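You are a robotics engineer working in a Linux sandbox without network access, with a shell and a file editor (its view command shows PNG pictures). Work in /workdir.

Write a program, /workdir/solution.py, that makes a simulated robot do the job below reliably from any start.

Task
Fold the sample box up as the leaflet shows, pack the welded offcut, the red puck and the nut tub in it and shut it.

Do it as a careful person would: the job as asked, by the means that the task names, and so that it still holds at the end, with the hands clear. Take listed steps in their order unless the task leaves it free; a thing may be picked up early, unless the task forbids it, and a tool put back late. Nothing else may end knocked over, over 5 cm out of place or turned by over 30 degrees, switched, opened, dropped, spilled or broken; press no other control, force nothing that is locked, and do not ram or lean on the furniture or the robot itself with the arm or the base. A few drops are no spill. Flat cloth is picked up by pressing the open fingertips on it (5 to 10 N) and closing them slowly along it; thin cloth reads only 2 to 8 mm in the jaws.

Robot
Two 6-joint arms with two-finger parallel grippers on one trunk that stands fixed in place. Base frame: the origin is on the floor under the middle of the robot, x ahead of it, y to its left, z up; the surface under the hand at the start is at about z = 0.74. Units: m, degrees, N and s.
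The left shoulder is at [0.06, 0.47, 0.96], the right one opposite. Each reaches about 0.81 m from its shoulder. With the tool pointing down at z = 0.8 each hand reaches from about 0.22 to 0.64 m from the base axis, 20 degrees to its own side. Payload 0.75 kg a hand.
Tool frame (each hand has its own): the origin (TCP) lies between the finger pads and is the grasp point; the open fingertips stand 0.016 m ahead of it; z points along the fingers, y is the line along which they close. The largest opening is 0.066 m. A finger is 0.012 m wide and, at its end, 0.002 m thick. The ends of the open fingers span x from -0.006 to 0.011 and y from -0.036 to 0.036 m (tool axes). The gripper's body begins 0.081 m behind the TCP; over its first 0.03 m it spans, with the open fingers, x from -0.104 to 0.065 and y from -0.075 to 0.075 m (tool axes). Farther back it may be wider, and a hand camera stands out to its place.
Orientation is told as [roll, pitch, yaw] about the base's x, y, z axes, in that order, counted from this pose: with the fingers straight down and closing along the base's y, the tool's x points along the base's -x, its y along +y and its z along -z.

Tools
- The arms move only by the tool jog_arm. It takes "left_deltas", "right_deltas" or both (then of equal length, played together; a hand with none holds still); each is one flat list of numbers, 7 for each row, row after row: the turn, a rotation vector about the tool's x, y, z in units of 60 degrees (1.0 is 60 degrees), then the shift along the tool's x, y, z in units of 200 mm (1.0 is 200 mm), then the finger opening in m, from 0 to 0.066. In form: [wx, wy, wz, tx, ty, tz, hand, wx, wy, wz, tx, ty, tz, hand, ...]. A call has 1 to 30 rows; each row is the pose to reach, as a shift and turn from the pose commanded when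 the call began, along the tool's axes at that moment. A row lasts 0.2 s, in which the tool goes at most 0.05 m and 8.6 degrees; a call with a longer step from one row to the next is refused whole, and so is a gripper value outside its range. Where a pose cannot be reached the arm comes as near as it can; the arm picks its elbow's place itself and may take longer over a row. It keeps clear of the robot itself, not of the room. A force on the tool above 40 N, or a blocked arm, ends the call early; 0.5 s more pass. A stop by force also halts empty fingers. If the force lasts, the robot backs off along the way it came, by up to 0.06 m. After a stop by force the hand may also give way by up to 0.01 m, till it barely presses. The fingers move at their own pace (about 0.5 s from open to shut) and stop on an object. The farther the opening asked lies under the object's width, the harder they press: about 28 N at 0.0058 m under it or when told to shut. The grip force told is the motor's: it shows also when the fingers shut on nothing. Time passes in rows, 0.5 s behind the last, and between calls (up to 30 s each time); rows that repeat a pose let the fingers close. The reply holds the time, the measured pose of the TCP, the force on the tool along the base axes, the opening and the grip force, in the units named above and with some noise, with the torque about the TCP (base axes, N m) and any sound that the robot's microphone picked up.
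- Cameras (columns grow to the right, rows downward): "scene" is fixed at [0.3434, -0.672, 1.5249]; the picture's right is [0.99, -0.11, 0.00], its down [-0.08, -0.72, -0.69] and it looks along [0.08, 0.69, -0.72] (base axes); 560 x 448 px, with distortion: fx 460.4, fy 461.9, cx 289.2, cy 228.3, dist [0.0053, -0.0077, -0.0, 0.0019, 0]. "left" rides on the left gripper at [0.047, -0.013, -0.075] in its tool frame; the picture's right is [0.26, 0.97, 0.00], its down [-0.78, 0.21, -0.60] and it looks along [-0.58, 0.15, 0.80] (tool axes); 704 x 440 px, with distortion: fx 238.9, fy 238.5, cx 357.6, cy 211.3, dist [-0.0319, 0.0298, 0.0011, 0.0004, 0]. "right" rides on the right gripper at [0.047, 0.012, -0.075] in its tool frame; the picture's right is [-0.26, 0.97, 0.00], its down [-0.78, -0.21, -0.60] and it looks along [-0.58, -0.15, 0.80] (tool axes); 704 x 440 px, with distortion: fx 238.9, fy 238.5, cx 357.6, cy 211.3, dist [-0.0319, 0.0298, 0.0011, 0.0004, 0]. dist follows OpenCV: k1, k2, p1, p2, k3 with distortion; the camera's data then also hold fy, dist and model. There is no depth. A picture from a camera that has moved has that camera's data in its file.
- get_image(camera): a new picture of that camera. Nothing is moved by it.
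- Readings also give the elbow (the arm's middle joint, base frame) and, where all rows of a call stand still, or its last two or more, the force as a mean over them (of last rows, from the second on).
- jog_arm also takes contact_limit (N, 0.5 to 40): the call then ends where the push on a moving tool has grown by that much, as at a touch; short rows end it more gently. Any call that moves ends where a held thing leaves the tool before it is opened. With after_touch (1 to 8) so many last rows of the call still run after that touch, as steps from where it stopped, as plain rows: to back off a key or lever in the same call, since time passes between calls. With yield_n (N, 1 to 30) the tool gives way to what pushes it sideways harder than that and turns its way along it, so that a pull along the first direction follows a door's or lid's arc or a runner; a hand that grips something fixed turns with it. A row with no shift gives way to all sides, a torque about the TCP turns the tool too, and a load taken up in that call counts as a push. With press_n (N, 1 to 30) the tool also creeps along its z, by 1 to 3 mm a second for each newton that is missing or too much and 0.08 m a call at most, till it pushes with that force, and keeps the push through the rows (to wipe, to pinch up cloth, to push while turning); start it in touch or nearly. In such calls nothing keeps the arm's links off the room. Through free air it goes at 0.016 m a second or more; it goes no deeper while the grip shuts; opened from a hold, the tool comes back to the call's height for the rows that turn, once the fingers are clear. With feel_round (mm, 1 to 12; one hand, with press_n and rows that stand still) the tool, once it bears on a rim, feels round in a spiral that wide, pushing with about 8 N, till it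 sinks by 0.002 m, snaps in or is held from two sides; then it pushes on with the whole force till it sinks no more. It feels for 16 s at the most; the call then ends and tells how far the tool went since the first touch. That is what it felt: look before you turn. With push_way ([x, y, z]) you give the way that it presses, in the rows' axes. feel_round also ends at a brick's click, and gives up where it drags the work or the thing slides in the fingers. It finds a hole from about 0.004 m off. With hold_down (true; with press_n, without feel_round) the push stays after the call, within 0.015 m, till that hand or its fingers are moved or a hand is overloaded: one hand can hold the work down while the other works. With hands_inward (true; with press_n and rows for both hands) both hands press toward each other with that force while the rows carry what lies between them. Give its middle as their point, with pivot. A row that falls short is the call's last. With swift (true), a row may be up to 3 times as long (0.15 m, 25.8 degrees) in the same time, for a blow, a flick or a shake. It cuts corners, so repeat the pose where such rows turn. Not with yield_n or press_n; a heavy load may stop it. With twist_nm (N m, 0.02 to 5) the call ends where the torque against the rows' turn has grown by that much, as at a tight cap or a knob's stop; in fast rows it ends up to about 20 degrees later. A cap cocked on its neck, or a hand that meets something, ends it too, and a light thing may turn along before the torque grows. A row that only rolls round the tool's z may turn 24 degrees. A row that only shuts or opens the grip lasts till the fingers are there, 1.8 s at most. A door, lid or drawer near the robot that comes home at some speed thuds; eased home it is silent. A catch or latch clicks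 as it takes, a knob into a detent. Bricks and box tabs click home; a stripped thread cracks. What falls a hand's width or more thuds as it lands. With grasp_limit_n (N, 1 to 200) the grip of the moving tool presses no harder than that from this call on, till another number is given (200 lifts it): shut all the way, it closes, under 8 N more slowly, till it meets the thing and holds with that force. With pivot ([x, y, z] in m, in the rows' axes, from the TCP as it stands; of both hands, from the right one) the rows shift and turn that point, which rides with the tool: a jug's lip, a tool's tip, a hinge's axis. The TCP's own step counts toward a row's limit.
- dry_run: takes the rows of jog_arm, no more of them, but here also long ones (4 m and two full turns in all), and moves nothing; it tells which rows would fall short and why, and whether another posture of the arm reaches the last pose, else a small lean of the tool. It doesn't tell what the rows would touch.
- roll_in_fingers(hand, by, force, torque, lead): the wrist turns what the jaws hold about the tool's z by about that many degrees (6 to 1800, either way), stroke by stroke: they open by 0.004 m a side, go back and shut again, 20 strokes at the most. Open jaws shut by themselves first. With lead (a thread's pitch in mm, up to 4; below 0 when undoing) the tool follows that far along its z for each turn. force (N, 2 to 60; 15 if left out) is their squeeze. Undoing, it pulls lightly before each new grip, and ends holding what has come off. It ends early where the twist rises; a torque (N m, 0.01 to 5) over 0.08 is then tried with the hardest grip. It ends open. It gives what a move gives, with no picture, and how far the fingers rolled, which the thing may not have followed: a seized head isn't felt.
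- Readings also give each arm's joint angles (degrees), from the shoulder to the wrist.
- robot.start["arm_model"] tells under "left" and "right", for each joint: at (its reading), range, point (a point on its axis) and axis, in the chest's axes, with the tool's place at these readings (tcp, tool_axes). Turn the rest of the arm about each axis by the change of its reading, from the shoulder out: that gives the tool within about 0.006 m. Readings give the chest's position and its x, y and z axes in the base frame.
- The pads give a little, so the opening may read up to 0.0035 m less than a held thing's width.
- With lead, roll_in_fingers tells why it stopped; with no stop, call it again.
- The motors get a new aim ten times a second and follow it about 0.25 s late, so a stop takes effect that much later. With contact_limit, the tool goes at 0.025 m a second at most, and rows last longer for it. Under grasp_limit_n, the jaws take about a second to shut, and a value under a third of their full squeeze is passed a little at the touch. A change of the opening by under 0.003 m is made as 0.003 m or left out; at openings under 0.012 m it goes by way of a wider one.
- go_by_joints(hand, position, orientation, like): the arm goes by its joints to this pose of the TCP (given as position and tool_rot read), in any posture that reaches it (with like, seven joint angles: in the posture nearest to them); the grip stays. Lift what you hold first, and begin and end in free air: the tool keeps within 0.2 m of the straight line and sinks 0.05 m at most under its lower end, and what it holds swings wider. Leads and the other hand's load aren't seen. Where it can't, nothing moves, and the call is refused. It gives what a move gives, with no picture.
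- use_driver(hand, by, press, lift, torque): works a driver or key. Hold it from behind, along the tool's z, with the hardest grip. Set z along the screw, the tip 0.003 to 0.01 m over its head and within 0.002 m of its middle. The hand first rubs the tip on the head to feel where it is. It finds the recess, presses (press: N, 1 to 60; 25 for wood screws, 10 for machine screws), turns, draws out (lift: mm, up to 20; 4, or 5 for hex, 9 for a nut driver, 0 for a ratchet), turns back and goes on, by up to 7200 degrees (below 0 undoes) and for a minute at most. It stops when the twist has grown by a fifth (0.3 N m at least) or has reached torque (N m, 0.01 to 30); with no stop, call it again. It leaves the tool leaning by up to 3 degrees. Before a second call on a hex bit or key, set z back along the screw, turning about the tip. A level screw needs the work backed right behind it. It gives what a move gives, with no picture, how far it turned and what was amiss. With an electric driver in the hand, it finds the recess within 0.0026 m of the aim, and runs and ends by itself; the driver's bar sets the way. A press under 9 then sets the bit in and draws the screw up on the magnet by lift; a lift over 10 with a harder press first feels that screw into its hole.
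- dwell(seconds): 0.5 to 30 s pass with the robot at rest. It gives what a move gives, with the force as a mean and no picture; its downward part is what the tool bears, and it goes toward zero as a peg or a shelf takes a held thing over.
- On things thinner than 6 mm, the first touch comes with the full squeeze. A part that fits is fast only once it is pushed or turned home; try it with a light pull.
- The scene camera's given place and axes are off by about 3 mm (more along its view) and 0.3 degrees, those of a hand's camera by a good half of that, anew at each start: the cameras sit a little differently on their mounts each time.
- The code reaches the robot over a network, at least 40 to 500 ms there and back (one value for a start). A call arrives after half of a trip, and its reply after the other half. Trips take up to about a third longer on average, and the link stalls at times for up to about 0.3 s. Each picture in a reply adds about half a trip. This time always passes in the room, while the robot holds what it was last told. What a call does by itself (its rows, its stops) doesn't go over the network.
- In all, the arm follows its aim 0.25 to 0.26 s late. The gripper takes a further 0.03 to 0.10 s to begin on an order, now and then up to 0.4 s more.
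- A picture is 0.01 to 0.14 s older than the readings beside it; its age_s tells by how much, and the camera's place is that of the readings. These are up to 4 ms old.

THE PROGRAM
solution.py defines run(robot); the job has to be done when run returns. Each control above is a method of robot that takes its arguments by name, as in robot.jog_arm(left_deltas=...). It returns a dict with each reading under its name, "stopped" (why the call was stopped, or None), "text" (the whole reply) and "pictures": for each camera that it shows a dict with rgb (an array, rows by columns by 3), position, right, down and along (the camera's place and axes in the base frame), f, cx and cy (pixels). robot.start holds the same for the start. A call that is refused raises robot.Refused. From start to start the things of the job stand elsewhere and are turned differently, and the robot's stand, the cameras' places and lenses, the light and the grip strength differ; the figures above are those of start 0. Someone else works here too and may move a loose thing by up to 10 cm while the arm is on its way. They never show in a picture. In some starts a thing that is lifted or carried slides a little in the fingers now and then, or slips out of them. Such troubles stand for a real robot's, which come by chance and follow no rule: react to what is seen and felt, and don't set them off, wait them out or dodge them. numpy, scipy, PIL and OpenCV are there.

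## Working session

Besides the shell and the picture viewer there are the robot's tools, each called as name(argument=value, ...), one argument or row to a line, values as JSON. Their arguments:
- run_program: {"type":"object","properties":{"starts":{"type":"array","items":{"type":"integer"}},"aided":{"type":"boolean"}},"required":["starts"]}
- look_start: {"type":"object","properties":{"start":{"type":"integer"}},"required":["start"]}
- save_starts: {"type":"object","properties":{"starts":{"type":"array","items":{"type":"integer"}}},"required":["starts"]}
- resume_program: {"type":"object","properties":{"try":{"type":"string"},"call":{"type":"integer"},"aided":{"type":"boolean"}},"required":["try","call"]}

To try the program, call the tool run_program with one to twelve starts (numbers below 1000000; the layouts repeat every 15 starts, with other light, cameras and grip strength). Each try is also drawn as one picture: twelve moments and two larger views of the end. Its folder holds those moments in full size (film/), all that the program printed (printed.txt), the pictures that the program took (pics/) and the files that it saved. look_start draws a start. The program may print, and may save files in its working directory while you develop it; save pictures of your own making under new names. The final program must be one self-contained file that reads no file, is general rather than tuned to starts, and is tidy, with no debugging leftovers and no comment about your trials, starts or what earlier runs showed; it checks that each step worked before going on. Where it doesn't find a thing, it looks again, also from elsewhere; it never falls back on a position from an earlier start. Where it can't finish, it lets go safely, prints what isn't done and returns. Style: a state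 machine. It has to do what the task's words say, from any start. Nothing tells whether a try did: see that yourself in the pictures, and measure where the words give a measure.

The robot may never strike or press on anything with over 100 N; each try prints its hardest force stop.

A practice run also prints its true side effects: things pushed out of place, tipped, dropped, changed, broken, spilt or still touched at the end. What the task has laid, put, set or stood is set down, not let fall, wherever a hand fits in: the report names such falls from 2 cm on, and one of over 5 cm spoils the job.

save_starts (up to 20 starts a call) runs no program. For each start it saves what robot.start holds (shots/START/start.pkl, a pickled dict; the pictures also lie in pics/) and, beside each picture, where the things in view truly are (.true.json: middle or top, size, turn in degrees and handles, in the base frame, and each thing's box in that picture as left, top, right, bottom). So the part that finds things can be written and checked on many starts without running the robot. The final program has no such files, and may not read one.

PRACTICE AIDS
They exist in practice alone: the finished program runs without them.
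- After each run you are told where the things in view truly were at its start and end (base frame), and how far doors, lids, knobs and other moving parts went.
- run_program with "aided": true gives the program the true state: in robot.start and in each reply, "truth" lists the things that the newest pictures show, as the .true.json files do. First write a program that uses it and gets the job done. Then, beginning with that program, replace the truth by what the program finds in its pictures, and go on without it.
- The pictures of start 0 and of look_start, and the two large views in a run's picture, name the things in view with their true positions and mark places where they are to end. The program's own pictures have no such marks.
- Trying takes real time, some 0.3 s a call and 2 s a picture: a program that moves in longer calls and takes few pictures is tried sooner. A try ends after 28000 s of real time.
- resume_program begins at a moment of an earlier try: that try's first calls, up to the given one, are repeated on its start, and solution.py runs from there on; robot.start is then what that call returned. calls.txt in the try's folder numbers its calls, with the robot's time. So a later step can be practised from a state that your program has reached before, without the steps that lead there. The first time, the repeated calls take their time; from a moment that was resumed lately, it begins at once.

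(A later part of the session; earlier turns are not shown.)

```bash
cd /workdir; cat dev/steps.py
```

```text
from core import *
import itertools

# ---------------------------------------------------------------- skills

PRESS = 19.0      # holds the card down whichever way the joints' friction acts
LEVEL = -1.0      # the roll at which one fingertip is on the card and the other just over the table
GAPE = 58.0       # the opening with which the fingers go down over a wall
NOTHING = np.zeros((0, 4))


def surface_points(number, spacing=22):
    grid = np.mgrid[-121:121:spacing, -141:233:spacing].reshape(2, -1).T
    grid = grid[inside(PANELS[NAMES[number]].outline, grid)]
    return np.r_[np.c_[grid, np.full(len(grid), CARD / 2)], EDGE_POINT[EDGE_PANEL == number][::4]]


SURFACE = {name: surface_points(number) for number, name in enumerate(NAMES)}


def other(hand):
    return 'left' if hand == 'right' else 'right'


def kind(name):
    return name if isinstance(name, str) else name[0]


def outward(name):
    """The way from a panel's crease to its far edge on the flat blank."""
    return np.cross(Z, PANELS[name].axis)


def length(name):
    return ((PANELS[name].outline - PANELS[name].pivot[:2]) @ outward(name)[:2]).max()


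def crease_spots(name, beyond=0.0):
    """Places along a crease at which to work on it, so far beyond it."""
    places = {'side': (0, -35, 35), 'wing': (160, 145, 175), 'front ear': (98,), 'back ear': (101,)}.get(kind(name), (0, -40, 40))
    along = abs(PANELS[name].axis) * (name[1] if 'ear' in kind(name) else 1)
    return [PANELS[name].pivot * [1, 1, 0] + along * place + outward(name) * beyond for place in places]


def parked(hand):
    side = np.sign(SHOULDER[hand][1])
    return Aim([330, side * 330, 980], rot(Z * -side * 30) @ FINGERS_DOWN, OPEN)


def carried(aim, before, after):
    """The aim that lies to the box after a change as it did before."""
    return Aim(after.to_world(before.to_box(aim.p)), after.axes @ before.axes.T @ aim.R, aim.opening, aim.push)


def leaning(hand, point, lean, swing=0.0):
    """Tool axes with the wrist leaned from over a point toward the shoulder, or `swing` beside that way."""
    way = point - SHOULDER[hand]
    return rot(Z * (atan2(way[1], way[0]) + swing)) @ rot(-Y * lean) @ FINGERS_DOWN


def within_reach(hand, aim):
    """The aim, drawn toward the shoulder if it lies too far from it."""
    excess = stretch(hand, aim.p, aim.R) - 592
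    return aim.but(unit(SHOULDER[hand] - (aim.p - WRIST_TO_TCP * aim.R[:, 2])) * excess) if excess > 0 else aim


def swept(aims):
    return np.concatenate([hand_spheres(aim) for aim in aims])


def ranked(options):
    """The options (room, cost, plan) that have room, the best mix of room and cost first."""
    return sorted((option for option in options if option[0] > 0), key=lambda option: option[1] - min(option[0], 30))


def best(options, what):
    options = ranked(options)
    if not options:
        raise Trouble(f'no room to {what}')
    return options[0][2]


class Straddle:
    """Folding a flap up with one hand: one finger pins the panel that the flap is hinged to, and the
    other takes the flap's edge along by friction while the hand rolls about the pinning fingertip."""

    def __init__(self, name, hand, spot, lean, flip):
        self.name, self.hand, self.spot, self.lean, self.flip = name, hand, spot, lean, flip
        self.outward, self.length = outward(name), length(name)
        self.most = 38 if 'ear' in kind(name) else 30
        self.begin_at(0)

    def begin_at(self, angle):
        self.start = max(angle, 0)
        self.inset = min(59.5 - self.length * cos(self.start) - 3 * sin(self.start), max(self.length + 3, 30))

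    def aim(self, belief, roll, opening, lift=0.0, push=PRESS):
        R = tool_axes(belief.axes @ self.outward, self.lean, -roll, self.flip)
        pin = belief.to_world(self.spot - self.outward * self.inset + Z * (CARD + lift))
        return touch(pin, R, opening, -self.flip, -Z * push)

    def edge(self, angle):
        """The flap's lower outer corner, from the pinning fingertip: outward and up."""
        return vec(self.inset + self.length * cos(angle) + 1.5 * sin(angle), self.length * sin(angle) - 1.5 - 1.5 * cos(angle))

    def grip(self, angle):
        """Roll and opening that bring the flap to an angle."""
        edge, depth = self.edge(angle), min(self.edge(self.start)[1] + CARD, 14)
        roll = np.clip(atan2(edge[1], edge[0]) - np.degrees(np.arcsin(min(1, depth / np.linalg.norm(edge)))), LEVEL, self.most)
        if angle - roll > 90:
            return roll, self.inset * (cos(roll) + sin(roll) * cos(angle - roll) / sin(angle - roll)) + 1.5
        return roll, edge @ [cos(roll), sin(roll)] - 0.1 * (edge @ [-sin(roll), cos(roll)])

    def stroke(self, belief, goal):
        """The aims of one stroke and the angle it gets to: the edge sticks to the pad until the flap is well ahead of the roll."""
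        end = next(angle for angle in range(int(self.start), 181) if angle >= goal or self.grip(angle)[0] >= self.most)
        if end - self.most > 58:
            end = goal
        grips = [self.grip(angle) for angle in np.linspace(self.start, end, int((end - self.start) / 7) + 2)]
        return [self.aim(belief, roll, max(opening - 4, 3)) for roll, opening in grips], end

    def outline(self, belief):
        return [self.aim(belief, LEVEL, OPEN, 45), self.aim(belief, LEVEL, OPEN), self.aim(belief, self.most, OPEN), self.aim(belief, self.most, 3)]


class Hands(Body):
    """What the hands can do with the box."""

    def __init__(self, robot):
        super().__init__(robot)
        self.surroundings = NOTHING

    def box_points(self, angles=None):
        placed = place_panels({**self.belief.angles, **(angles or {})}, self.belief.origin, self.belief.axes)
        points = np.concatenate([SURFACE[name] @ R.T + t for name, (R, t) in placed.items()])
        return np.c_[points, np.full(len(points), CARD / 2)]

    def room(self, hand, aims, obstacles):
        obstacles = np.r_[self.surroundings, obstacles]
        least = np.inf
        for aim in aims:
            least = min(least, freedom(hand, aim, obstacles))
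            if least <= 0:
                break
        return least

    def travel(self, goals, height=None):
        """Take the hands through free air to the goals: up, across by their joints, and down."""
        height = height or self.box_points()[:, 2].max() + 35
        paths = {}
        for hand, goal in goals.items():
            start = self.aim(hand).but(push=np.zeros(3))
            ends = [within_reach(hand, aim.but(Z * max(0, height - min(aim.fingertip(1)[2], aim.fingertip(-1)[2])))) for aim in (start, goal)]
            a, b = (inverse(hand, aim.p, aim.R) for aim in ends)
            paths[hand] = [ends[0]]
            for share in np.linspace(0, 1, 7)[1:]:
                R = forward(hand, a + (b - a) * share)[1]
                paths[hand].append(within_reach(hand, Aim(ends[0].p + (ends[1].p - ends[0].p) * share, R, goal.opening)))
            paths[hand].append(goal)
        self.move(paths, step=32, turn=7, stay=1, free=True, grasp_limit_n=200)

    def park(self, *hands):
        goals = {hand: parked(hand) for hand in hands if np.linalg.norm(self.aim(hand).p - parked(hand).p) > 20}
        if goals:
            self.travel(goals)

    def approach(self, hand, aim, height):
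        """Bring a hand over an aim and look; returns the aim, moved along with what the look has corrected."""
        before = self.belief.copy()
        self.travel({hand: within_reach(hand, aim.but(Z * height, push=np.zeros(3)))})
        self.look(hand)
        return carried(aim, before, self.belief)

    def let_up(self, hand, lift=0.0):
        """Take a press off, and the fingers up by `lift`."""
        eased = self.aim(hand).but(push=np.zeros(3))
        self.move({hand: [eased, within_reach(hand, eased.but(Z * lift))]}, step=15, free=lift > 10, stay=1)

    def let_go(self, hand, opening=GAPE):
        self.move({hand: [self.aim(hand).but(opening=opening, push=np.zeros(3))]}, stay=2)
        self.let_up(hand, 50)

    # ---- pressing

    def plan_pin(self, hand, spots, obstacles):
        """The ways in which a hand's closed fingers can press on one of some spots of the flat card."""
        for spot, lean, swing, spin in itertools.product(spots, (0, 12, 22, 32, 42), (0, -25, 25, -50, 50), (0, -45, 45)):
            if lean or not swing:
                point = self.belief.to_world(spot + Z * CARD)
                aim = touch(point, leaning(hand, point, lean, swing) @ rot(Z * spin), 0, push=-Z * PRESS)
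                yield self.room(hand, [aim, aim.but(Z * 45)], obstacles), 0.25 * lean + 0.05 * abs(swing) + 0.05 * abs(spin), aim

    def press(self, hand, aim):
        aim = self.approach(hand, aim, 45)
        eased = aim.but(push=np.zeros(3))
        self.reach({hand: eased.but(Z * 7)}, within=2.5, step=15)
        self.move({hand: [eased, aim]}, step=4, stay=1)
        self.report('pressed', hand)

    # ---- pinching

    def pinch_aims(self, name, rolls=(0, 12, 24)):
        """The ways in which a hand can take a raised side wall or ear by its faces, each with its cost."""
        across = self.belief.axes @ outward(name)
        spots = [spot + X * name[1] * 4 for spot in crease_spots(name)] if 'ear' in kind(name) else crease_spots(name)
        for spot, lean, roll, flip in itertools.product(spots, range(-50, 51, 10), rolls, (1, -1)):
            point = self.belief.to_world(spot + Z * 6 + outward(name) * 4 * sin(roll))
            yield 0.25 * abs(lean) + 0.5 * roll, touch(point, tool_axes(across, lean, roll, flip), 0)

    def handles(self):
        angle = self.belief.angle
        return [name for name in HINGES if angle(name) > 55 and (kind(name) == 'side' or 'ear' in kind(name) and angle(PANELS[name].parent) < 5)]

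    def pinch(self, hand, aim, opening=GAPE):
        aim = self.approach(hand, aim.but(opening=opening), 50)
        self.reach({hand: aim}, within=2, step=15)
        self.move({hand: [aim.but(opening=0)]}, stay=2)
        self.report('pinched', hand)
        if self.arms[hand].opening < 0.5:
            raise Trouble('the fingers closed on nothing')

    # ---- folding a flap with one hand

    def plan_straddle(self, name):
        obstacles = self.box_points()
        options = []
        for hand, (rank, spot), lean, flip in itertools.product(HANDS, enumerate(crease_spots(name)), (0, -10, 10, -18, 18, -25, 25, -32, 32), (1, -1)):
            fold = Straddle(name, hand, spot, lean, flip)
            options.append((self.room(hand, fold.outline(self.belief), obstacles), 0.6 * abs(lean) + 3 * (rank > 0), fold))
        return options

    def straddle(self, name, goal, enough):
        """Fold a flap toward `goal`, stroke by stroke, until it stays at `enough`."""
        belief, fold = self.belief, best(self.plan_straddle(name), f'fold the {kind(name)}')
        hand = fold.hand
        print('   straddle', hand, fold.spot, fold.lean, fold.flip)
        self.park(other(hand))
        fold.begin_at(belief.angle(name))
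        self.travel({hand: fold.aim(belief, LEVEL, OPEN, 45, 0)})
        self.look(hand)
        for _ in range(7):
            fold.begin_at(belief.angle(name))
            self.reach({hand: fold.aim(belief, LEVEL, OPEN, 8, 0)}, step=15)
            if fold.start < 5:
                self.look(hand)
            self.move({hand: [fold.aim(belief, LEVEL, OPEN, 0, 0), fold.aim(belief, LEVEL, OPEN)]}, step=4, stay=1)
            self.report('pinned', hand, True)
            path, end = fold.stroke(belief, goal)
            rolled = fold.aim(belief, fold.grip(fold.start)[0], OPEN)
            self.move({hand: [rolled, path[0]]}, turn=4, step=5, stay=2, grasp_limit_n=9)
            self.move({hand: path}, turn=4, step=5, stay=3, grasp_limit_n=9 if end < 100 else 22)
            self.report(f'stroke to {end}', hand)
            freed = path[-1].but(path[-1].R[:, 1] * fold.flip * (OPEN - path[-1].opening) / 2, OPEN, np.zeros(3))
            self.move({hand: [freed, freed.but(Z * 12), fold.aim(belief, LEVEL, OPEN, 22, 0)]}, step=8, stay=1, free=True, grasp_limit_n=200)
            belief.loosen(3, 1.5)
            self.look(hand, name, np.arange(fold.start, max(0.5 * end, fold.start) + 12, 11))
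            self.report('rest', hand, True)
            if belief.angle(name) >= enough:
                return self.let_up(hand, 30)
        raise Trouble(f'the {kind(name)} does not stay up')

    # ---- moving the blank by a handle

    def carry(self, place):
        """Slide the box on the table to a place (x, y, heading)."""
        belief, steps = self.belief, []
        start = belief.x[[0, 1, 5]]
        for share in np.linspace(0, 1, 5):
            steps.append(belief.copy())
            steps[-1].x[[0, 1, 5]] = start + share * vec(*(place[:2] - start[:2]), wrap(place[2] - start[2]))
        obstacles = self.box_points()
        hand, aim = best(((min(self.room(hand, [aim.but(opening=GAPE)], obstacles),
                               self.room(hand, [carried(aim, belief, step) for step in steps[2::2]], NOTHING)), cost, (hand, aim))
                          for handle in self.handles() for hand in HANDS for cost, aim in self.pinch_aims(handle)), 'move the box')
        self.park(other(hand))
        self.pinch(hand, aim)
        held = self.aim(hand)
        self.move({hand: [carried(held, belief, step).but(Z * 2) for step in steps] + [carried(held, belief, steps[-1])]}, step=12, turn=4, stay=1)
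        self.let_go(hand)
        belief.x[[0, 1, 5]] = steps[-1].x[[0, 1, 5]]
        belief.loosen(6, 4)
        self.look(hand)
        self.report('carried', hand, True)

    # ---- breaking a fresh crease with both hands

    def swing(self, aim, name, angles, share):
        """The aims that carry a pinched point round a crease, with the hand taking a share of the turn."""
        pivot, axis = self.belief.to_world(PANELS[name].pivot), self.belief.axes @ PANELS[name].axis
        return [Aim(pivot + rot(axis * angle) @ (aim.p - pivot), rot(axis * angle * share) @ aim.R, aim.opening) for angle in angles]

    def swung_points(self, name, angle):
        pivot, axis = self.belief.to_world(PANELS[name].pivot), self.belief.axes @ PANELS[name].axis
        points = self.box_points()
        swung = pivot + (points[:, :3] - pivot) @ rot(axis * angle).T
        return np.r_[points, np.c_[swung, points[:, 3]][swung[:, 2] > TABLE]]

    def plan_bend(self, name, handle, angle, share):
        lifted = name in chain(handle)
        angles = np.linspace(0, angle if lifted else -angle, 9)
        spots = crease_spots(name, -70) + crease_spots(name, -110) if lifted else crease_spots(name, 7)
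        flat, raised = self.box_points(), self.box_points({name: angle}) if lifted else self.swung_points(name, -angle)
        grips = ranked((min(self.room(hand, [aim.but(opening=GAPE)], flat), self.room(hand, self.swing(aim, name, angles[4::4], share), NOTHING)),
                        cost, (hand, aim)) for hand in HANDS for cost, aim in self.pinch_aims(handle))
        options = []
        for room, cost, (hand, aim) in sum(([g for g in grips if g[2][0] == hand][:7:2] for hand in HANDS), []):
            obstacles = np.r_[raised, swept(self.swing(aim.but(opening=GAPE), name, angles[::2], share))]
            options += [(min(room, o[0]), cost + o[1], (hand, aim, o[2])) for o in self.plan_pin(other(hand), spots, obstacles)]
        return options

    def bend(self, name, handle, angle, share):
        """One hand pins the card on one side of a crease, and the other swings what is on its other side by a handle."""
        belief = self.belief
        lifted = name in chain(handle)
        angles = np.linspace(0, angle if lifted else -angle, 9)
        options = self.plan_bend(name, handle, angle, share)
        hand, grip, pin = best(options, f'bend the {kind(name)}')
        print('   bend', name, hand, belief.to_box(grip.fingertip()), grip.R[:, 2] @ belief.axes * 10, 'pin', belief.to_box(pin.fingertip()), pin.R[:, 2] @ belief.axes * 10, ranked(options)[0][0])
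        before = belief.copy()
        self.park(other(hand))
        self.pinch(hand, grip)
        self.press(other(hand), carried(pin, before, belief))
        path = self.swing(self.aim(hand), name, angles, share)
        for part in (path[1:4], path[4:7], path[7:]):
            self.move({hand: part}, step=12, turn=4, stay=1)
            self.report('swung', [hand, other(hand)])
        if not lifted:
            self.move({hand: path[::-1]}, step=15, stay=1)
        self.let_go(hand)
        self.let_up(other(hand), 50)
        belief.loosen(4, 2)
        belief.expect(name, 0.66 * angle - 17, 10)
        self.look(other(hand))
        self.look(hand)
        self.report('bent', None, True)

    # ---- ears

    def ear_point(self, name, angle, face):
        """Where the middle of the closed fingers is, level with an ear's top edge, when they touch its outer (-1) or inner face."""
        R, t = place_panels({PANELS[name].parent: 90, name: angle}, self.belief.origin, self.belief.axes)[name]
        pivot = PANELS[name].pivot
        return R @ vec(name[1] * 116, pivot[1] + np.sign(pivot[1]) * 29, CARD / 2 + 10.5 * face) + t

    def ear_path(self, hand, name, angles, lean, face):
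        R = leaning(hand, self.ear_point(name, 70, face), lean)
        return [Aim.tip(self.ear_point(name, angle, face) + R[:, 2] * 19, R, 0) for angle in angles]

    def plan_ear(self, name, start, end):
        wall = PANELS[name].parent
        obstacles = self.box_points({wall: 90})
        options = []
        for holder in HANDS:
            hand = other(holder)
            grips = ranked((self.room(holder, [aim.but(opening=GAPE)], obstacles), cost, aim) for cost, aim in self.pinch_aims(wall, (0,)))
            for lean in range(0, 45, 6):
                path = self.ear_path(hand, name, np.linspace(start, end, 4), lean, np.sign(start - end))
                own, needed = self.room(hand, path, obstacles), swept(path)
                options += [(min(own, room, 2 * gap_between(needed, hand_spheres(grip))), cost + 0.5 * lean, (holder, grip, lean))
                            for room, cost, grip in grips]
        return options

    def turn_ear(self, name, end):
        """One hand holds the side wall upright and down, and the other pushes its ear round."""
        belief, wall = self.belief, PANELS[name].parent
        face = 1 if end < belief.angle(name) else -1
        start = belief.angle(name) + 18 * face
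        holder, grip, lean = best(self.plan_ear(name, start, end), f'turn the {kind(name)}')
        hand = other(holder)
        print('   ear', name, holder, belief.to_box(grip.fingertip()), grip.R[:, 2] @ belief.axes * 10, 'lean', lean)
        self.park(hand)
        self.pinch(holder, grip)
        self.move({holder: [self.aim(holder).but(-Z * 3), self.aim(holder).but(-Z * 3, push=-Z * 15)]}, stay=1)
        rest = belief.angle(wall)
        belief.expect(wall, 88, 6)
        belief.loosen(3, 2)
        self.travel({hand: self.ear_path(hand, name, [start], lean, face)[0].but(Z * 40)})
        self.look(hand)
        self.reach({hand: self.ear_path(hand, name, [start], lean, face)[0]}, within=3, step=15)
        self.report('beside ear', hand, True)
        for part in np.array_split(np.linspace(start, end, 13)[1:], 3):
            self.shove({hand: self.ear_path(hand, name, part, lean, face)}, step=8)
            self.report('pushed', hand)
        back = self.ear_path(hand, name, [end + 45 * face], lean, face)[0]
        self.move({hand: [back, within_reach(hand, back.but(Z * 45))]}, step=12, free=True)
        self.let_go(holder)
        belief.expect(name, 72 if face < 0 else 0, 12)
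        belief.expect(wall, max(rest, 50), 8)
        belief.loosen(3, 2)
        self.look(hand)
        self.look(holder)
        self.report('ear', None, True)

    def plan_tuck(self, name, start, end):
        obstacles = self.box_points()
        options = []
        for hand in HANDS:
            for lean in range(0, 45, 6):
                path = self.ear_path(hand, name, np.linspace(start, end, 4), lean, -1)
                own = self.room(hand, path, obstacles)
                if own > 0:
                    spots = [vec(x * name[1], -22, 0) for x in (-50, 0, 45)]
                    options += [(min(own, room), cost + 0.5 * lean, (hand, lean, pin))
                                for room, cost, pin in self.plan_pin(other(hand), spots, np.r_[obstacles, swept(path)])]
        return options

    def tuck_ear(self, name, end):
        belief = self.belief
        start = belief.angle(name) - 22
        hand, lean, pin = best(self.plan_tuck(name, start, end), f'turn the {kind(name)}')
        print('   tuck', name, hand, lean, belief.to_box(pin.fingertip()), pin.R[:, 2] @ belief.axes * 10)
        self.park(hand)
        self.press(other(hand), pin)
        self.travel({hand: self.ear_path(hand, name, [start], lean, -1)[0].but(Z * 40)})
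        self.look(hand)
        self.reach({hand: self.ear_path(hand, name, [start], lean, -1)[0]}, within=3, step=15)
        for part in np.array_split(np.linspace(start, end, 13)[1:], 3):
            self.shove({hand: self.ear_path(hand, name, part, lean, -1)}, step=8)
            self.report('pushed', hand)
        self.move({hand: self.ear_path(hand, name, [end], lean, -1)}, stay=1)
        self.report('pushed', hand)
        back = self.ear_path(hand, name, [end - 50], lean, -1)[0]
        self.move({hand: [back, within_reach(hand, back.but(Z * 45))]}, step=12, free=True)
        self.let_up(other(hand), 50)
        belief.expect(name, 82, 10)
        belief.loosen(3, 2)
        self.look(hand)
        self.report('ear', None, True)
```

```bash
cd /workdir; cat dev/roll.py dev/mock.py dev/dry.py p.sh; cat runs/046_start13/solution.py runs/048_start13/solution.py
```

```text
from steps import *
def dirn(a): return vec(0,-cos(a),sin(a))
def strip(front,top,inner,r):
    """point of the inner wall's outer face and its normal"""
    d=front+top+inner
    return PANELS['front'].pivot+37.2*dirn(front)+6.7*dirn(front+top)+r*dirn(d)+1.5*dirn(d-90),dirn(d-90)
def at(u,z): return vec(0,-59.2-u,z),Z
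def roll_path(B,s,flip,end_lean):
    """s: the side that the trailing finger holds"""
    def aim(spot,turn,roll,lean,opening,x=42):
        across=B.axes@(X*s*cos(turn)-Y*sin(turn))
        return touch(B.to_world(spot[0]+X*s*x),tool_axes(across,-s*lean,roll,flip),opening,-flip,normal=B.axes@spot[1])
    P={}
    P['lift']=[aim(at(98,3),0,0,30,0),aim(at(73,4),0,0,30,0)]+[aim(strip(f,0,0,r),0,0,l,0) for f,r,l in ((20,27,30),(35,26,30),(50,26,28),(65,26,26),(80,26,24),(90,26,22))]
    P['over']=[aim(strip(91,t,12,26),0,r,l,o) for t,r,l,o in ((3,6,16,30),(18,13,10,66),(33,20,5,66),(48,25,2,66),(60,25,2,66))]
    P['side']=[aim(strip(91,62,12,26),0,25,2,48),aim(strip(91,78,12,26),0,18,4,45),aim(strip(90,90,14,26),0,10,6,43)]
    P['pivot']=[aim(strip(90,90,14,26),t,10,6+(end_lean-6)*t/90,o) for t,o in ((0,66),(30,66),(60,66),(90,66),(90,40))]
    P['die']=[aim(at(u,z),90,r,end_lean,o) for u,z,r,o in ((-28,27,8,34),(-25,21,5,30),(-23,16,3,27),(-22,11,0,26),(-22,5,0,26))]
    P['shut']=[aim(at(-3.5,5),90,0,end_lean,0)]
    return P
def plan(b,hand,s):
    B=b.belief; out=[]
    for flip in (1,-1):
        for el in (10,0,-10,-20,-30):
            P=roll_path(B,s,flip,el); allp=sum(P.values(),[])
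            r=b.room(hand,allp,NOTHING)
            if r<=0: continue
            ob=np.r_[b.box_points({('side',-s):90}),swept(allp[::2])]
            g=ranked((min(r,b.room(other(hand),[a.but(opening=GAPE)],ob)),c+0.2*abs(el),(flip,el,a)) for c,a in b.pinch_aims(('side',-s),(0,)))
            out+=g[:1]
    return out
"""kinematic stand-in: no physics, the belief's expectations are taken as true"""
import sys,pickle,time; sys.path.insert(0,'/workdir/dev')
from core import *
np.set_printoptions(precision=0,suppress=True,linewidth=220)
class R0:
    def __init__(s,k): s.start=pickle.load(open(f'/workdir/shots/{k}/start.pkl','rb'))
class Mock:
    t=0; n=0; quiet=True
    def call(self,control,**kw):
        self.n+=1
        if control=='jog_arm':
            self.t+=0.7+0.2*max(len(v)//7 for k,v in kw.items() if k.endswith('deltas'))
            for k,v in kw.items():
                if k.endswith('deltas'):
                    r=np.array(v).reshape(-1,7); d=np.diff(np.r_[np.zeros((1,7)),r],axis=0)
                    if np.linalg.norm(d[:,3:6],axis=1).max()*200>50: print('!! step too long',np.linalg.norm(d[:,3:6],axis=1)*200)
                    Rs=[np.eye(3)]+[rot(x*60) for x in r[:,:3]]
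                    if max(np.linalg.norm(rotvec(a.T@b)) for a,b in zip(Rs,Rs[1:]))>8.6: print('!! turn too long')
            for a in self.arms.values(): a.q=a.resting.copy(); a.opening=a.aimed_opening
            g=gap_between(*[hand_spheres(self.actual(h)) for h in HANDS])
            if g<3: print('!! hands gap',round(g))
        return {'stopped':None}
    def look(self,*a,**k): self.t+=0.3
    def picture(self,*a,**k): pass
    def report(self,tag='',*a,**k):
        if not self.quiet: print(tag)
    def save(self): print('  t',round(self.t),'n',self.n)
    def seed(self):
        self.belief.reset([0,1,5],np.load('/workdir/dev/true_start_pose.npy')[self.k],[3,3,1])
def make(cls,k):
    b=type('M',(Mock,cls),{})(R0(k)); b.k=k; return b
def why(hand,aim,ob=np.zeros((0,4))):
    q=inverse(hand,aim.p,aim.R); sp=hand_spheres(aim); c,r=sp[:,:3],sp[:,3]
    m=dict(reach=590-stretch(hand,aim.p,aim.R),plate=(np.hypot(np.maximum(c[:,0]-177,0),np.maximum(c[:,2]-830,0))-r).min()-18,table=3*((c[:,2]-r).min()-TABLE-6),obst=2*gap_between(sp,ob))
    for j,v in enumerate(2*np.minimum(q-EASY_RANGE[:,0],EASY_RANGE[:,1]-q)): m[f'q{j}({q[j]:.0f})']=v
    k=min(m,key=m.get); return m[k],k
def worst(hand,aims,ob=np.zeros((0,4))):
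    v,k=min(why(hand,a,ob) for a in aims); return f'{k}:{v:.0f}'
"""run solution.py's job() on the kinematic stand-in"""
from mock import *
import aid, importlib, os
sys.path.insert(0,'/workdir'); import solution
class M(Mock,solution.D):
    def look(self,camera,name=None,guesses=()):
        self.t+=.3
        if name: self.belief.expect(name,max(guesses)-8,1)
    def call(self,control,**kw):
        r=Mock.call(self,control,**kw)
        for a in self.arms.values(): a.opening=max(a.opening,1.8)
        return r
    def true_angles(self): return {k:self.belief.angle(k) for k in HINGES}
solution.D=M; M.k=int(sys.argv[1]) if len(sys.argv)>1 else 13
try: solution.job(R0(M.k))
except Trouble as e: print('TROUBLE',e)
#!/bin/bash
# print the printed.txt of the newest N runs
for d in $(ls -d runs/* | tail -${1:-1}); do echo "== $d"; grep -v '^ *$' $d/printed.txt | cut -c1-${2:-230}; done
import sys; sys.path.insert(0,'/workdir/dev')
from aid import *
from steps import *
class D(Dev,Hands): pass
def run(robot):
    try: job(robot)
    except Trouble as e: print('TROUBLE',e)
    print(' '*3000)
FE,BE,SN,SF,WN,WF,FF,BF=('front ear',-1),('back ear',-1),('side',-1),('side',1),('wing',-1),('wing',1),('front ear',1),('back ear',1)
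from roll import *
def job(robot):
    b=D(robot); b.load('044_start13/state_265.pkl'); B=b.belief
    b.carry(vec(415,12,8)); b.save()
    hand,holder,s='right','left',-1
    o=ranked(plan(b,hand,s)); flip,el,grip=o[0][2]; print(o[0][:2],flip,el,B.to_box(grip.fingertip()),grip.R[:,2]@B.axes*10)
    b.park(hand); b.pinch(holder,grip)
    b.move({holder: [b.aim(holder).but(-Z * 3), b.aim(holder).but(-Z * 3, push=-Z * 15)]}, stay=1)
    B.expect(('side',-s),89,3); B.loosen(3,2)
    a=roll_path(B,s,flip,el)['lift'][0]
    b.travel({hand:a.but(Z*40)}); b.look(hand); P=roll_path(B,s,flip,el); b.reach({hand:P['lift'][0]},within=2,step=15); b.save()
    L=P['lift']
    for part in (L[1:3],L[3:5],L[5:]):
        b.shove({hand:part},step=10); b.report('lift',HANDS)
    for k in ('over','side','pivot','die','shut'):
        b.save()
        for a in P[k]:
            b.shove({hand:[a]},step=8); b.report(k,hand)
        b.picture('right'); b.picture('left')
    b.save()
import sys; sys.path.insert(0,'/workdir/dev')
from aid import *
from steps import *
class D(Dev,Hands): pass
def run(robot):
    try: job(robot)
    except Trouble as e: print('TROUBLE',e)
    print(' '*3000)
FE,BE,SN,SF,WN,WF,FF,BF=('front ear',-1),('back ear',-1),('side',-1),('side',1),('wing',-1),('wing',1),('front ear',1),('back ear',1)
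from roll import *
def job(robot):
    b=D(robot); b.load('047_start13/state_321.pkl'); B=b.belief
    hand,holder,s='right','left',-1
    def show(t): A=b.true_angles(); print('     ',t,[A.get(k) for k in ('front','top','inner')],b.arms[hand].force)
    b.let_up(hand,55); b.let_go(holder); b.park(holder)
    for k,v in {'front':90,'top':72,'inner':107,FE:90,FF:90,SN:88,SF:88}.items(): B.expect(k,v,2)
    B.loosen(3,2); b.look(hand); b.report('look',hand,True)
    R=tool_axes(B.axes@-Y,-10,8,1)
    b.reach({hand:touch(B.to_world(vec(-20,-54,70)),R,0)},grasp_limit_n=200); b.look(hand); b.report('look',hand,True); show('')
    a=touch(B.to_world(vec(-20,-54,42)),R,0)
    b.reach({hand:a.but(Z*6)})
    for f in (8,15,22,28):
        b.move({hand:[a.but(push=-Z*f)]},step=4,stay=2); b.report(f'press {f}',hand); show(f)
    b.let_up(hand,40); show('up'); b.look(hand); b.save()
```

resume_program(
  try="049_start13",
  call=461,
  aided=true,
)

```text
start 13: the program ran to its end; ended at 940 s after 71 calls; force stops 0; side effects: none; picture: runs/050_start13/film.png
truly, at the start (base frame, m): sample box middle [0.418, -0.005, 0.741], turned -11.0 degrees; welded offcut middle [0.452, -0.307, 0.751], turned 140.0 degrees; sample box inside top [0.418, -0.003, 0.743], turned -11.0 degrees; red puck middle [0.405, -0.23, 0.75], turned -86.0 degrees; nut tub middle [0.454, 0.294, 0.753], turned -41.0 degrees; sample box left back ear middle [0.333, 0.091, 0.741], turned to 0.0 degrees (shut 90.0, open 0.0); sample box left lid wing middle [0.357, 0.163, 0.741], turned to 0.0 degrees (shut 90.0, open 0.0); sample box left side middle [0.317, 0.015, 0.741], turned to 0.0 degrees (shut 90.0, open 0.0); sample box back wall middle [0.433, 0.071, 0.741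], turned to -0.0 degrees (shut 90.0, open 0.0); sample box inner wall middle [0.394, -0.124, 0.741], turned to 0.0 degrees (shut 90.0, open 0.0); sample box lid middle [0.447, 0.142, 0.741], turned to -0.0 degrees (shut 90.0, open 0.0); sample box wall top middle [0.398, -0.103, 0.741], turned to -0.0 degrees (shut 90.0, open 0.0); sample box front wall middle [0.402, -0.081, 0.741], turned to -0.0 degrees (shut 90.0, open 0.0); sample box lid flap middle [0.461, 0.209, 0.741], turned to 0.0 degrees (shut 90.0, open 0.0); sample box left front ear middle [0.302, -0.062, 0.741], turned to 0.0 degrees (shut 90.0, open 0.0); sample box right front ear middle [0.503, -0.102, 0.741], turned to -0.0 degrees (shut 90.0, open 0.0)
truly, at the end (base frame, m): sample box middle [0.411, -0.002, 0.741], turned -1.0 degrees; welded offcut middle [0.452, -0.307, 0.751], turned 140.0 degrees; sample box inside top [0.411, 0.0, 0.743], turned -1.0 degrees; red puck middle [0.405, -0.23, 0.75], turned -86.0 degrees; nut tub middle [0.454, 0.294, 0.753], turned -41.0 degrees; sample box right back ear middle [0.476, 0.051, 0.761], turned to 93.2 degrees (shut 90.0, open 0.0); sample box left side middle [0.327, 0.0, 0.76], turned to 88.0 degrees (shut 90.0, open 0.0); sample box left front ear middle [0.348, -0.057, 0.761], turned to 89.4 degrees (shut 90.0, open 0.0); sample box wall top middle [0.41, -0.058, 0.779], turned to 80.8 degrees (shut 90.0, open 0.0); sample box right side middle [0.496, -0.004, 0.76], turned to 87.8 degrees (shut 90.0, open 0.0); sample box inner wall middle [0.41, -0.054, 0.761], turned to 97.9 degrees (shut 90.0, open 0.0); sample box front wall middle [0.41, -0.061, 0.76], turned to 89.2 degrees (shut 90.0, open 0.0); sample box left back ear middle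 [0.349, 0.054, 0.761], turned to 93.3 degrees (shut 90.0, open 0.0); sample box back wall middle [0.413, 0.076, 0.742], turned to 0.0 degrees (shut 90.0, open 0.0); sample box right lid wing middle [0.493, 0.149, 0.755], turned to 95.3 degrees (shut 90.0, open 0.0); sample box lid middle [0.415, 0.148, 0.742], turned to -0.0 degrees (shut 90.0, open 0.0)
truly, parts that move: sample box left back ear turns from 90 (shut) to 0 (open) degrees: 0 at the start, 0 to 172 on the way, 93.3 at the end; sample box left lid wing turns from 90 (shut) to 0 (open) degrees: 0 at the start, 0 to 91.1 on the way, 80.3 at the end; sample box left side turns from 90 (shut) to 0 (open) degrees: 0 at the start, 0 to 89.7 on the way, 88 at the end; sample box back wall turns from 90 (shut) to 0 (open) degrees: -0 at the start, -9.1 to 0.9 on the way, 0 at the end; sample box inner wall turns from 90 (shut) to 0 (open) degrees: 0 at the start, 0 to 97.9 on the way, 97.9 at the end; sample box lid turns from 90 (shut) to 0 (open) degrees: -0 at the start, -3.4 to 0.3 on the way, -0 at the end; sample box wall top turns from 90 (shut) to 0 (open) degrees: -0 at the start, -0 to 82 on the way, 80.8 at the end; sample box front wall turns from 90 (shut) to 0 (open) degrees: -0 at the start, -0 to 89.3 on the way, 89.2 at the end
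```

```bash
cd /workdir; ./p.sh 1 200
```

```text
== runs/050_start13
   straddle left [ 79.5 160.    0. ] 0 1
[467] pinned: inner=98 flap=86 S+=90 FE+=90 BE+=76 W+=75 S-=88 BE-=54 W-=77 box[410 -51 742  26] |l e[ 0  2 -1] o65.6 F[ 4 -8 15]
[469] stroke to 174: |l e[2 2 0] o35.5 F[-2  6 14]
[471] rest: top=81 |l e[ 0 -2  3] o66.0 F[ 1 -1 -8]
[475] pinned: |l e[-1  0 -1] o65.9 F[ 4 -8 14]
[477] stroke to 174: W+=172 |l e[-11   0   1] o35.3 F[-4  3 21]
[479] rest: W+=95 box[417 -49 742  26] |l e[-1 -1  2] o66.0 F[ 0 -1 -8]
   saved 480
[485] pinched: front=89 FE-=89 |r e[-1 -1 -1] o1.9 F[-2 -1  5]
[489] carried: box[410   2 741   0] |r e[0 1 1] o57.8 F[-1  0 -8]
   saved 489
   straddle left [-79.5 160.    0. ] -10 1
[494] pinned: |l e[ 0  2 -1] o66.0 F[-2  2 11]
[496] stroke to 174: W-=80 |l e[ 0  1 -1] o35.8 F[ 4 -4 14]
[498] rest: |l e[0 1 0] o66.0 F[ 4 -4 -8]
   saved 499
   tuck ('back ear', -1) left 12 [ 50.  -22.    4.8] [-0.5  3.7 -9.3]
[506] pressed: |r e[1 1 1] o0.0 F[-2 -2 13]
[510] pushed: BE-=91 |l e[ 1 -1  0] o0.0 F[-8 10  3]
[511] pushed: BE-=123 |l e[3 1 1] o0.0 F[-8 12  4]
[512] pushed: BE-=172 |l e[8 4 0] o0.0 F[ 8 -6  0]
[513] pushed: |l e[7 4 0] o0.0 F[13 -9 -1]
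[516] ear: BE-=93
   saved 516
   tuck ('back ear', 1) left 12 [-50.  -22.    4.1] [ 1.8  1.1 -9.8]
[521] pressed: |r e[ 0 -1  0] o0.0 F[ 2  3 12]
[526] pushed: BE+=106 |l e[ 1  1 -1] o0.0 F[-13  13   3]
[527] pushed: BE+=146 |l e[ 2  2 -1] o0.0 F[-13  15   3]
[528] pushed: BE+=172 |l e[-6 -2  0] o0.0 F[-20  21   6]
[529] pushed: box[411  -2 741  -1] |l e[-5 -5  1] o0.0 F[-23  21   9]
[532] ear: BE+=93(86)
   saved 532
```

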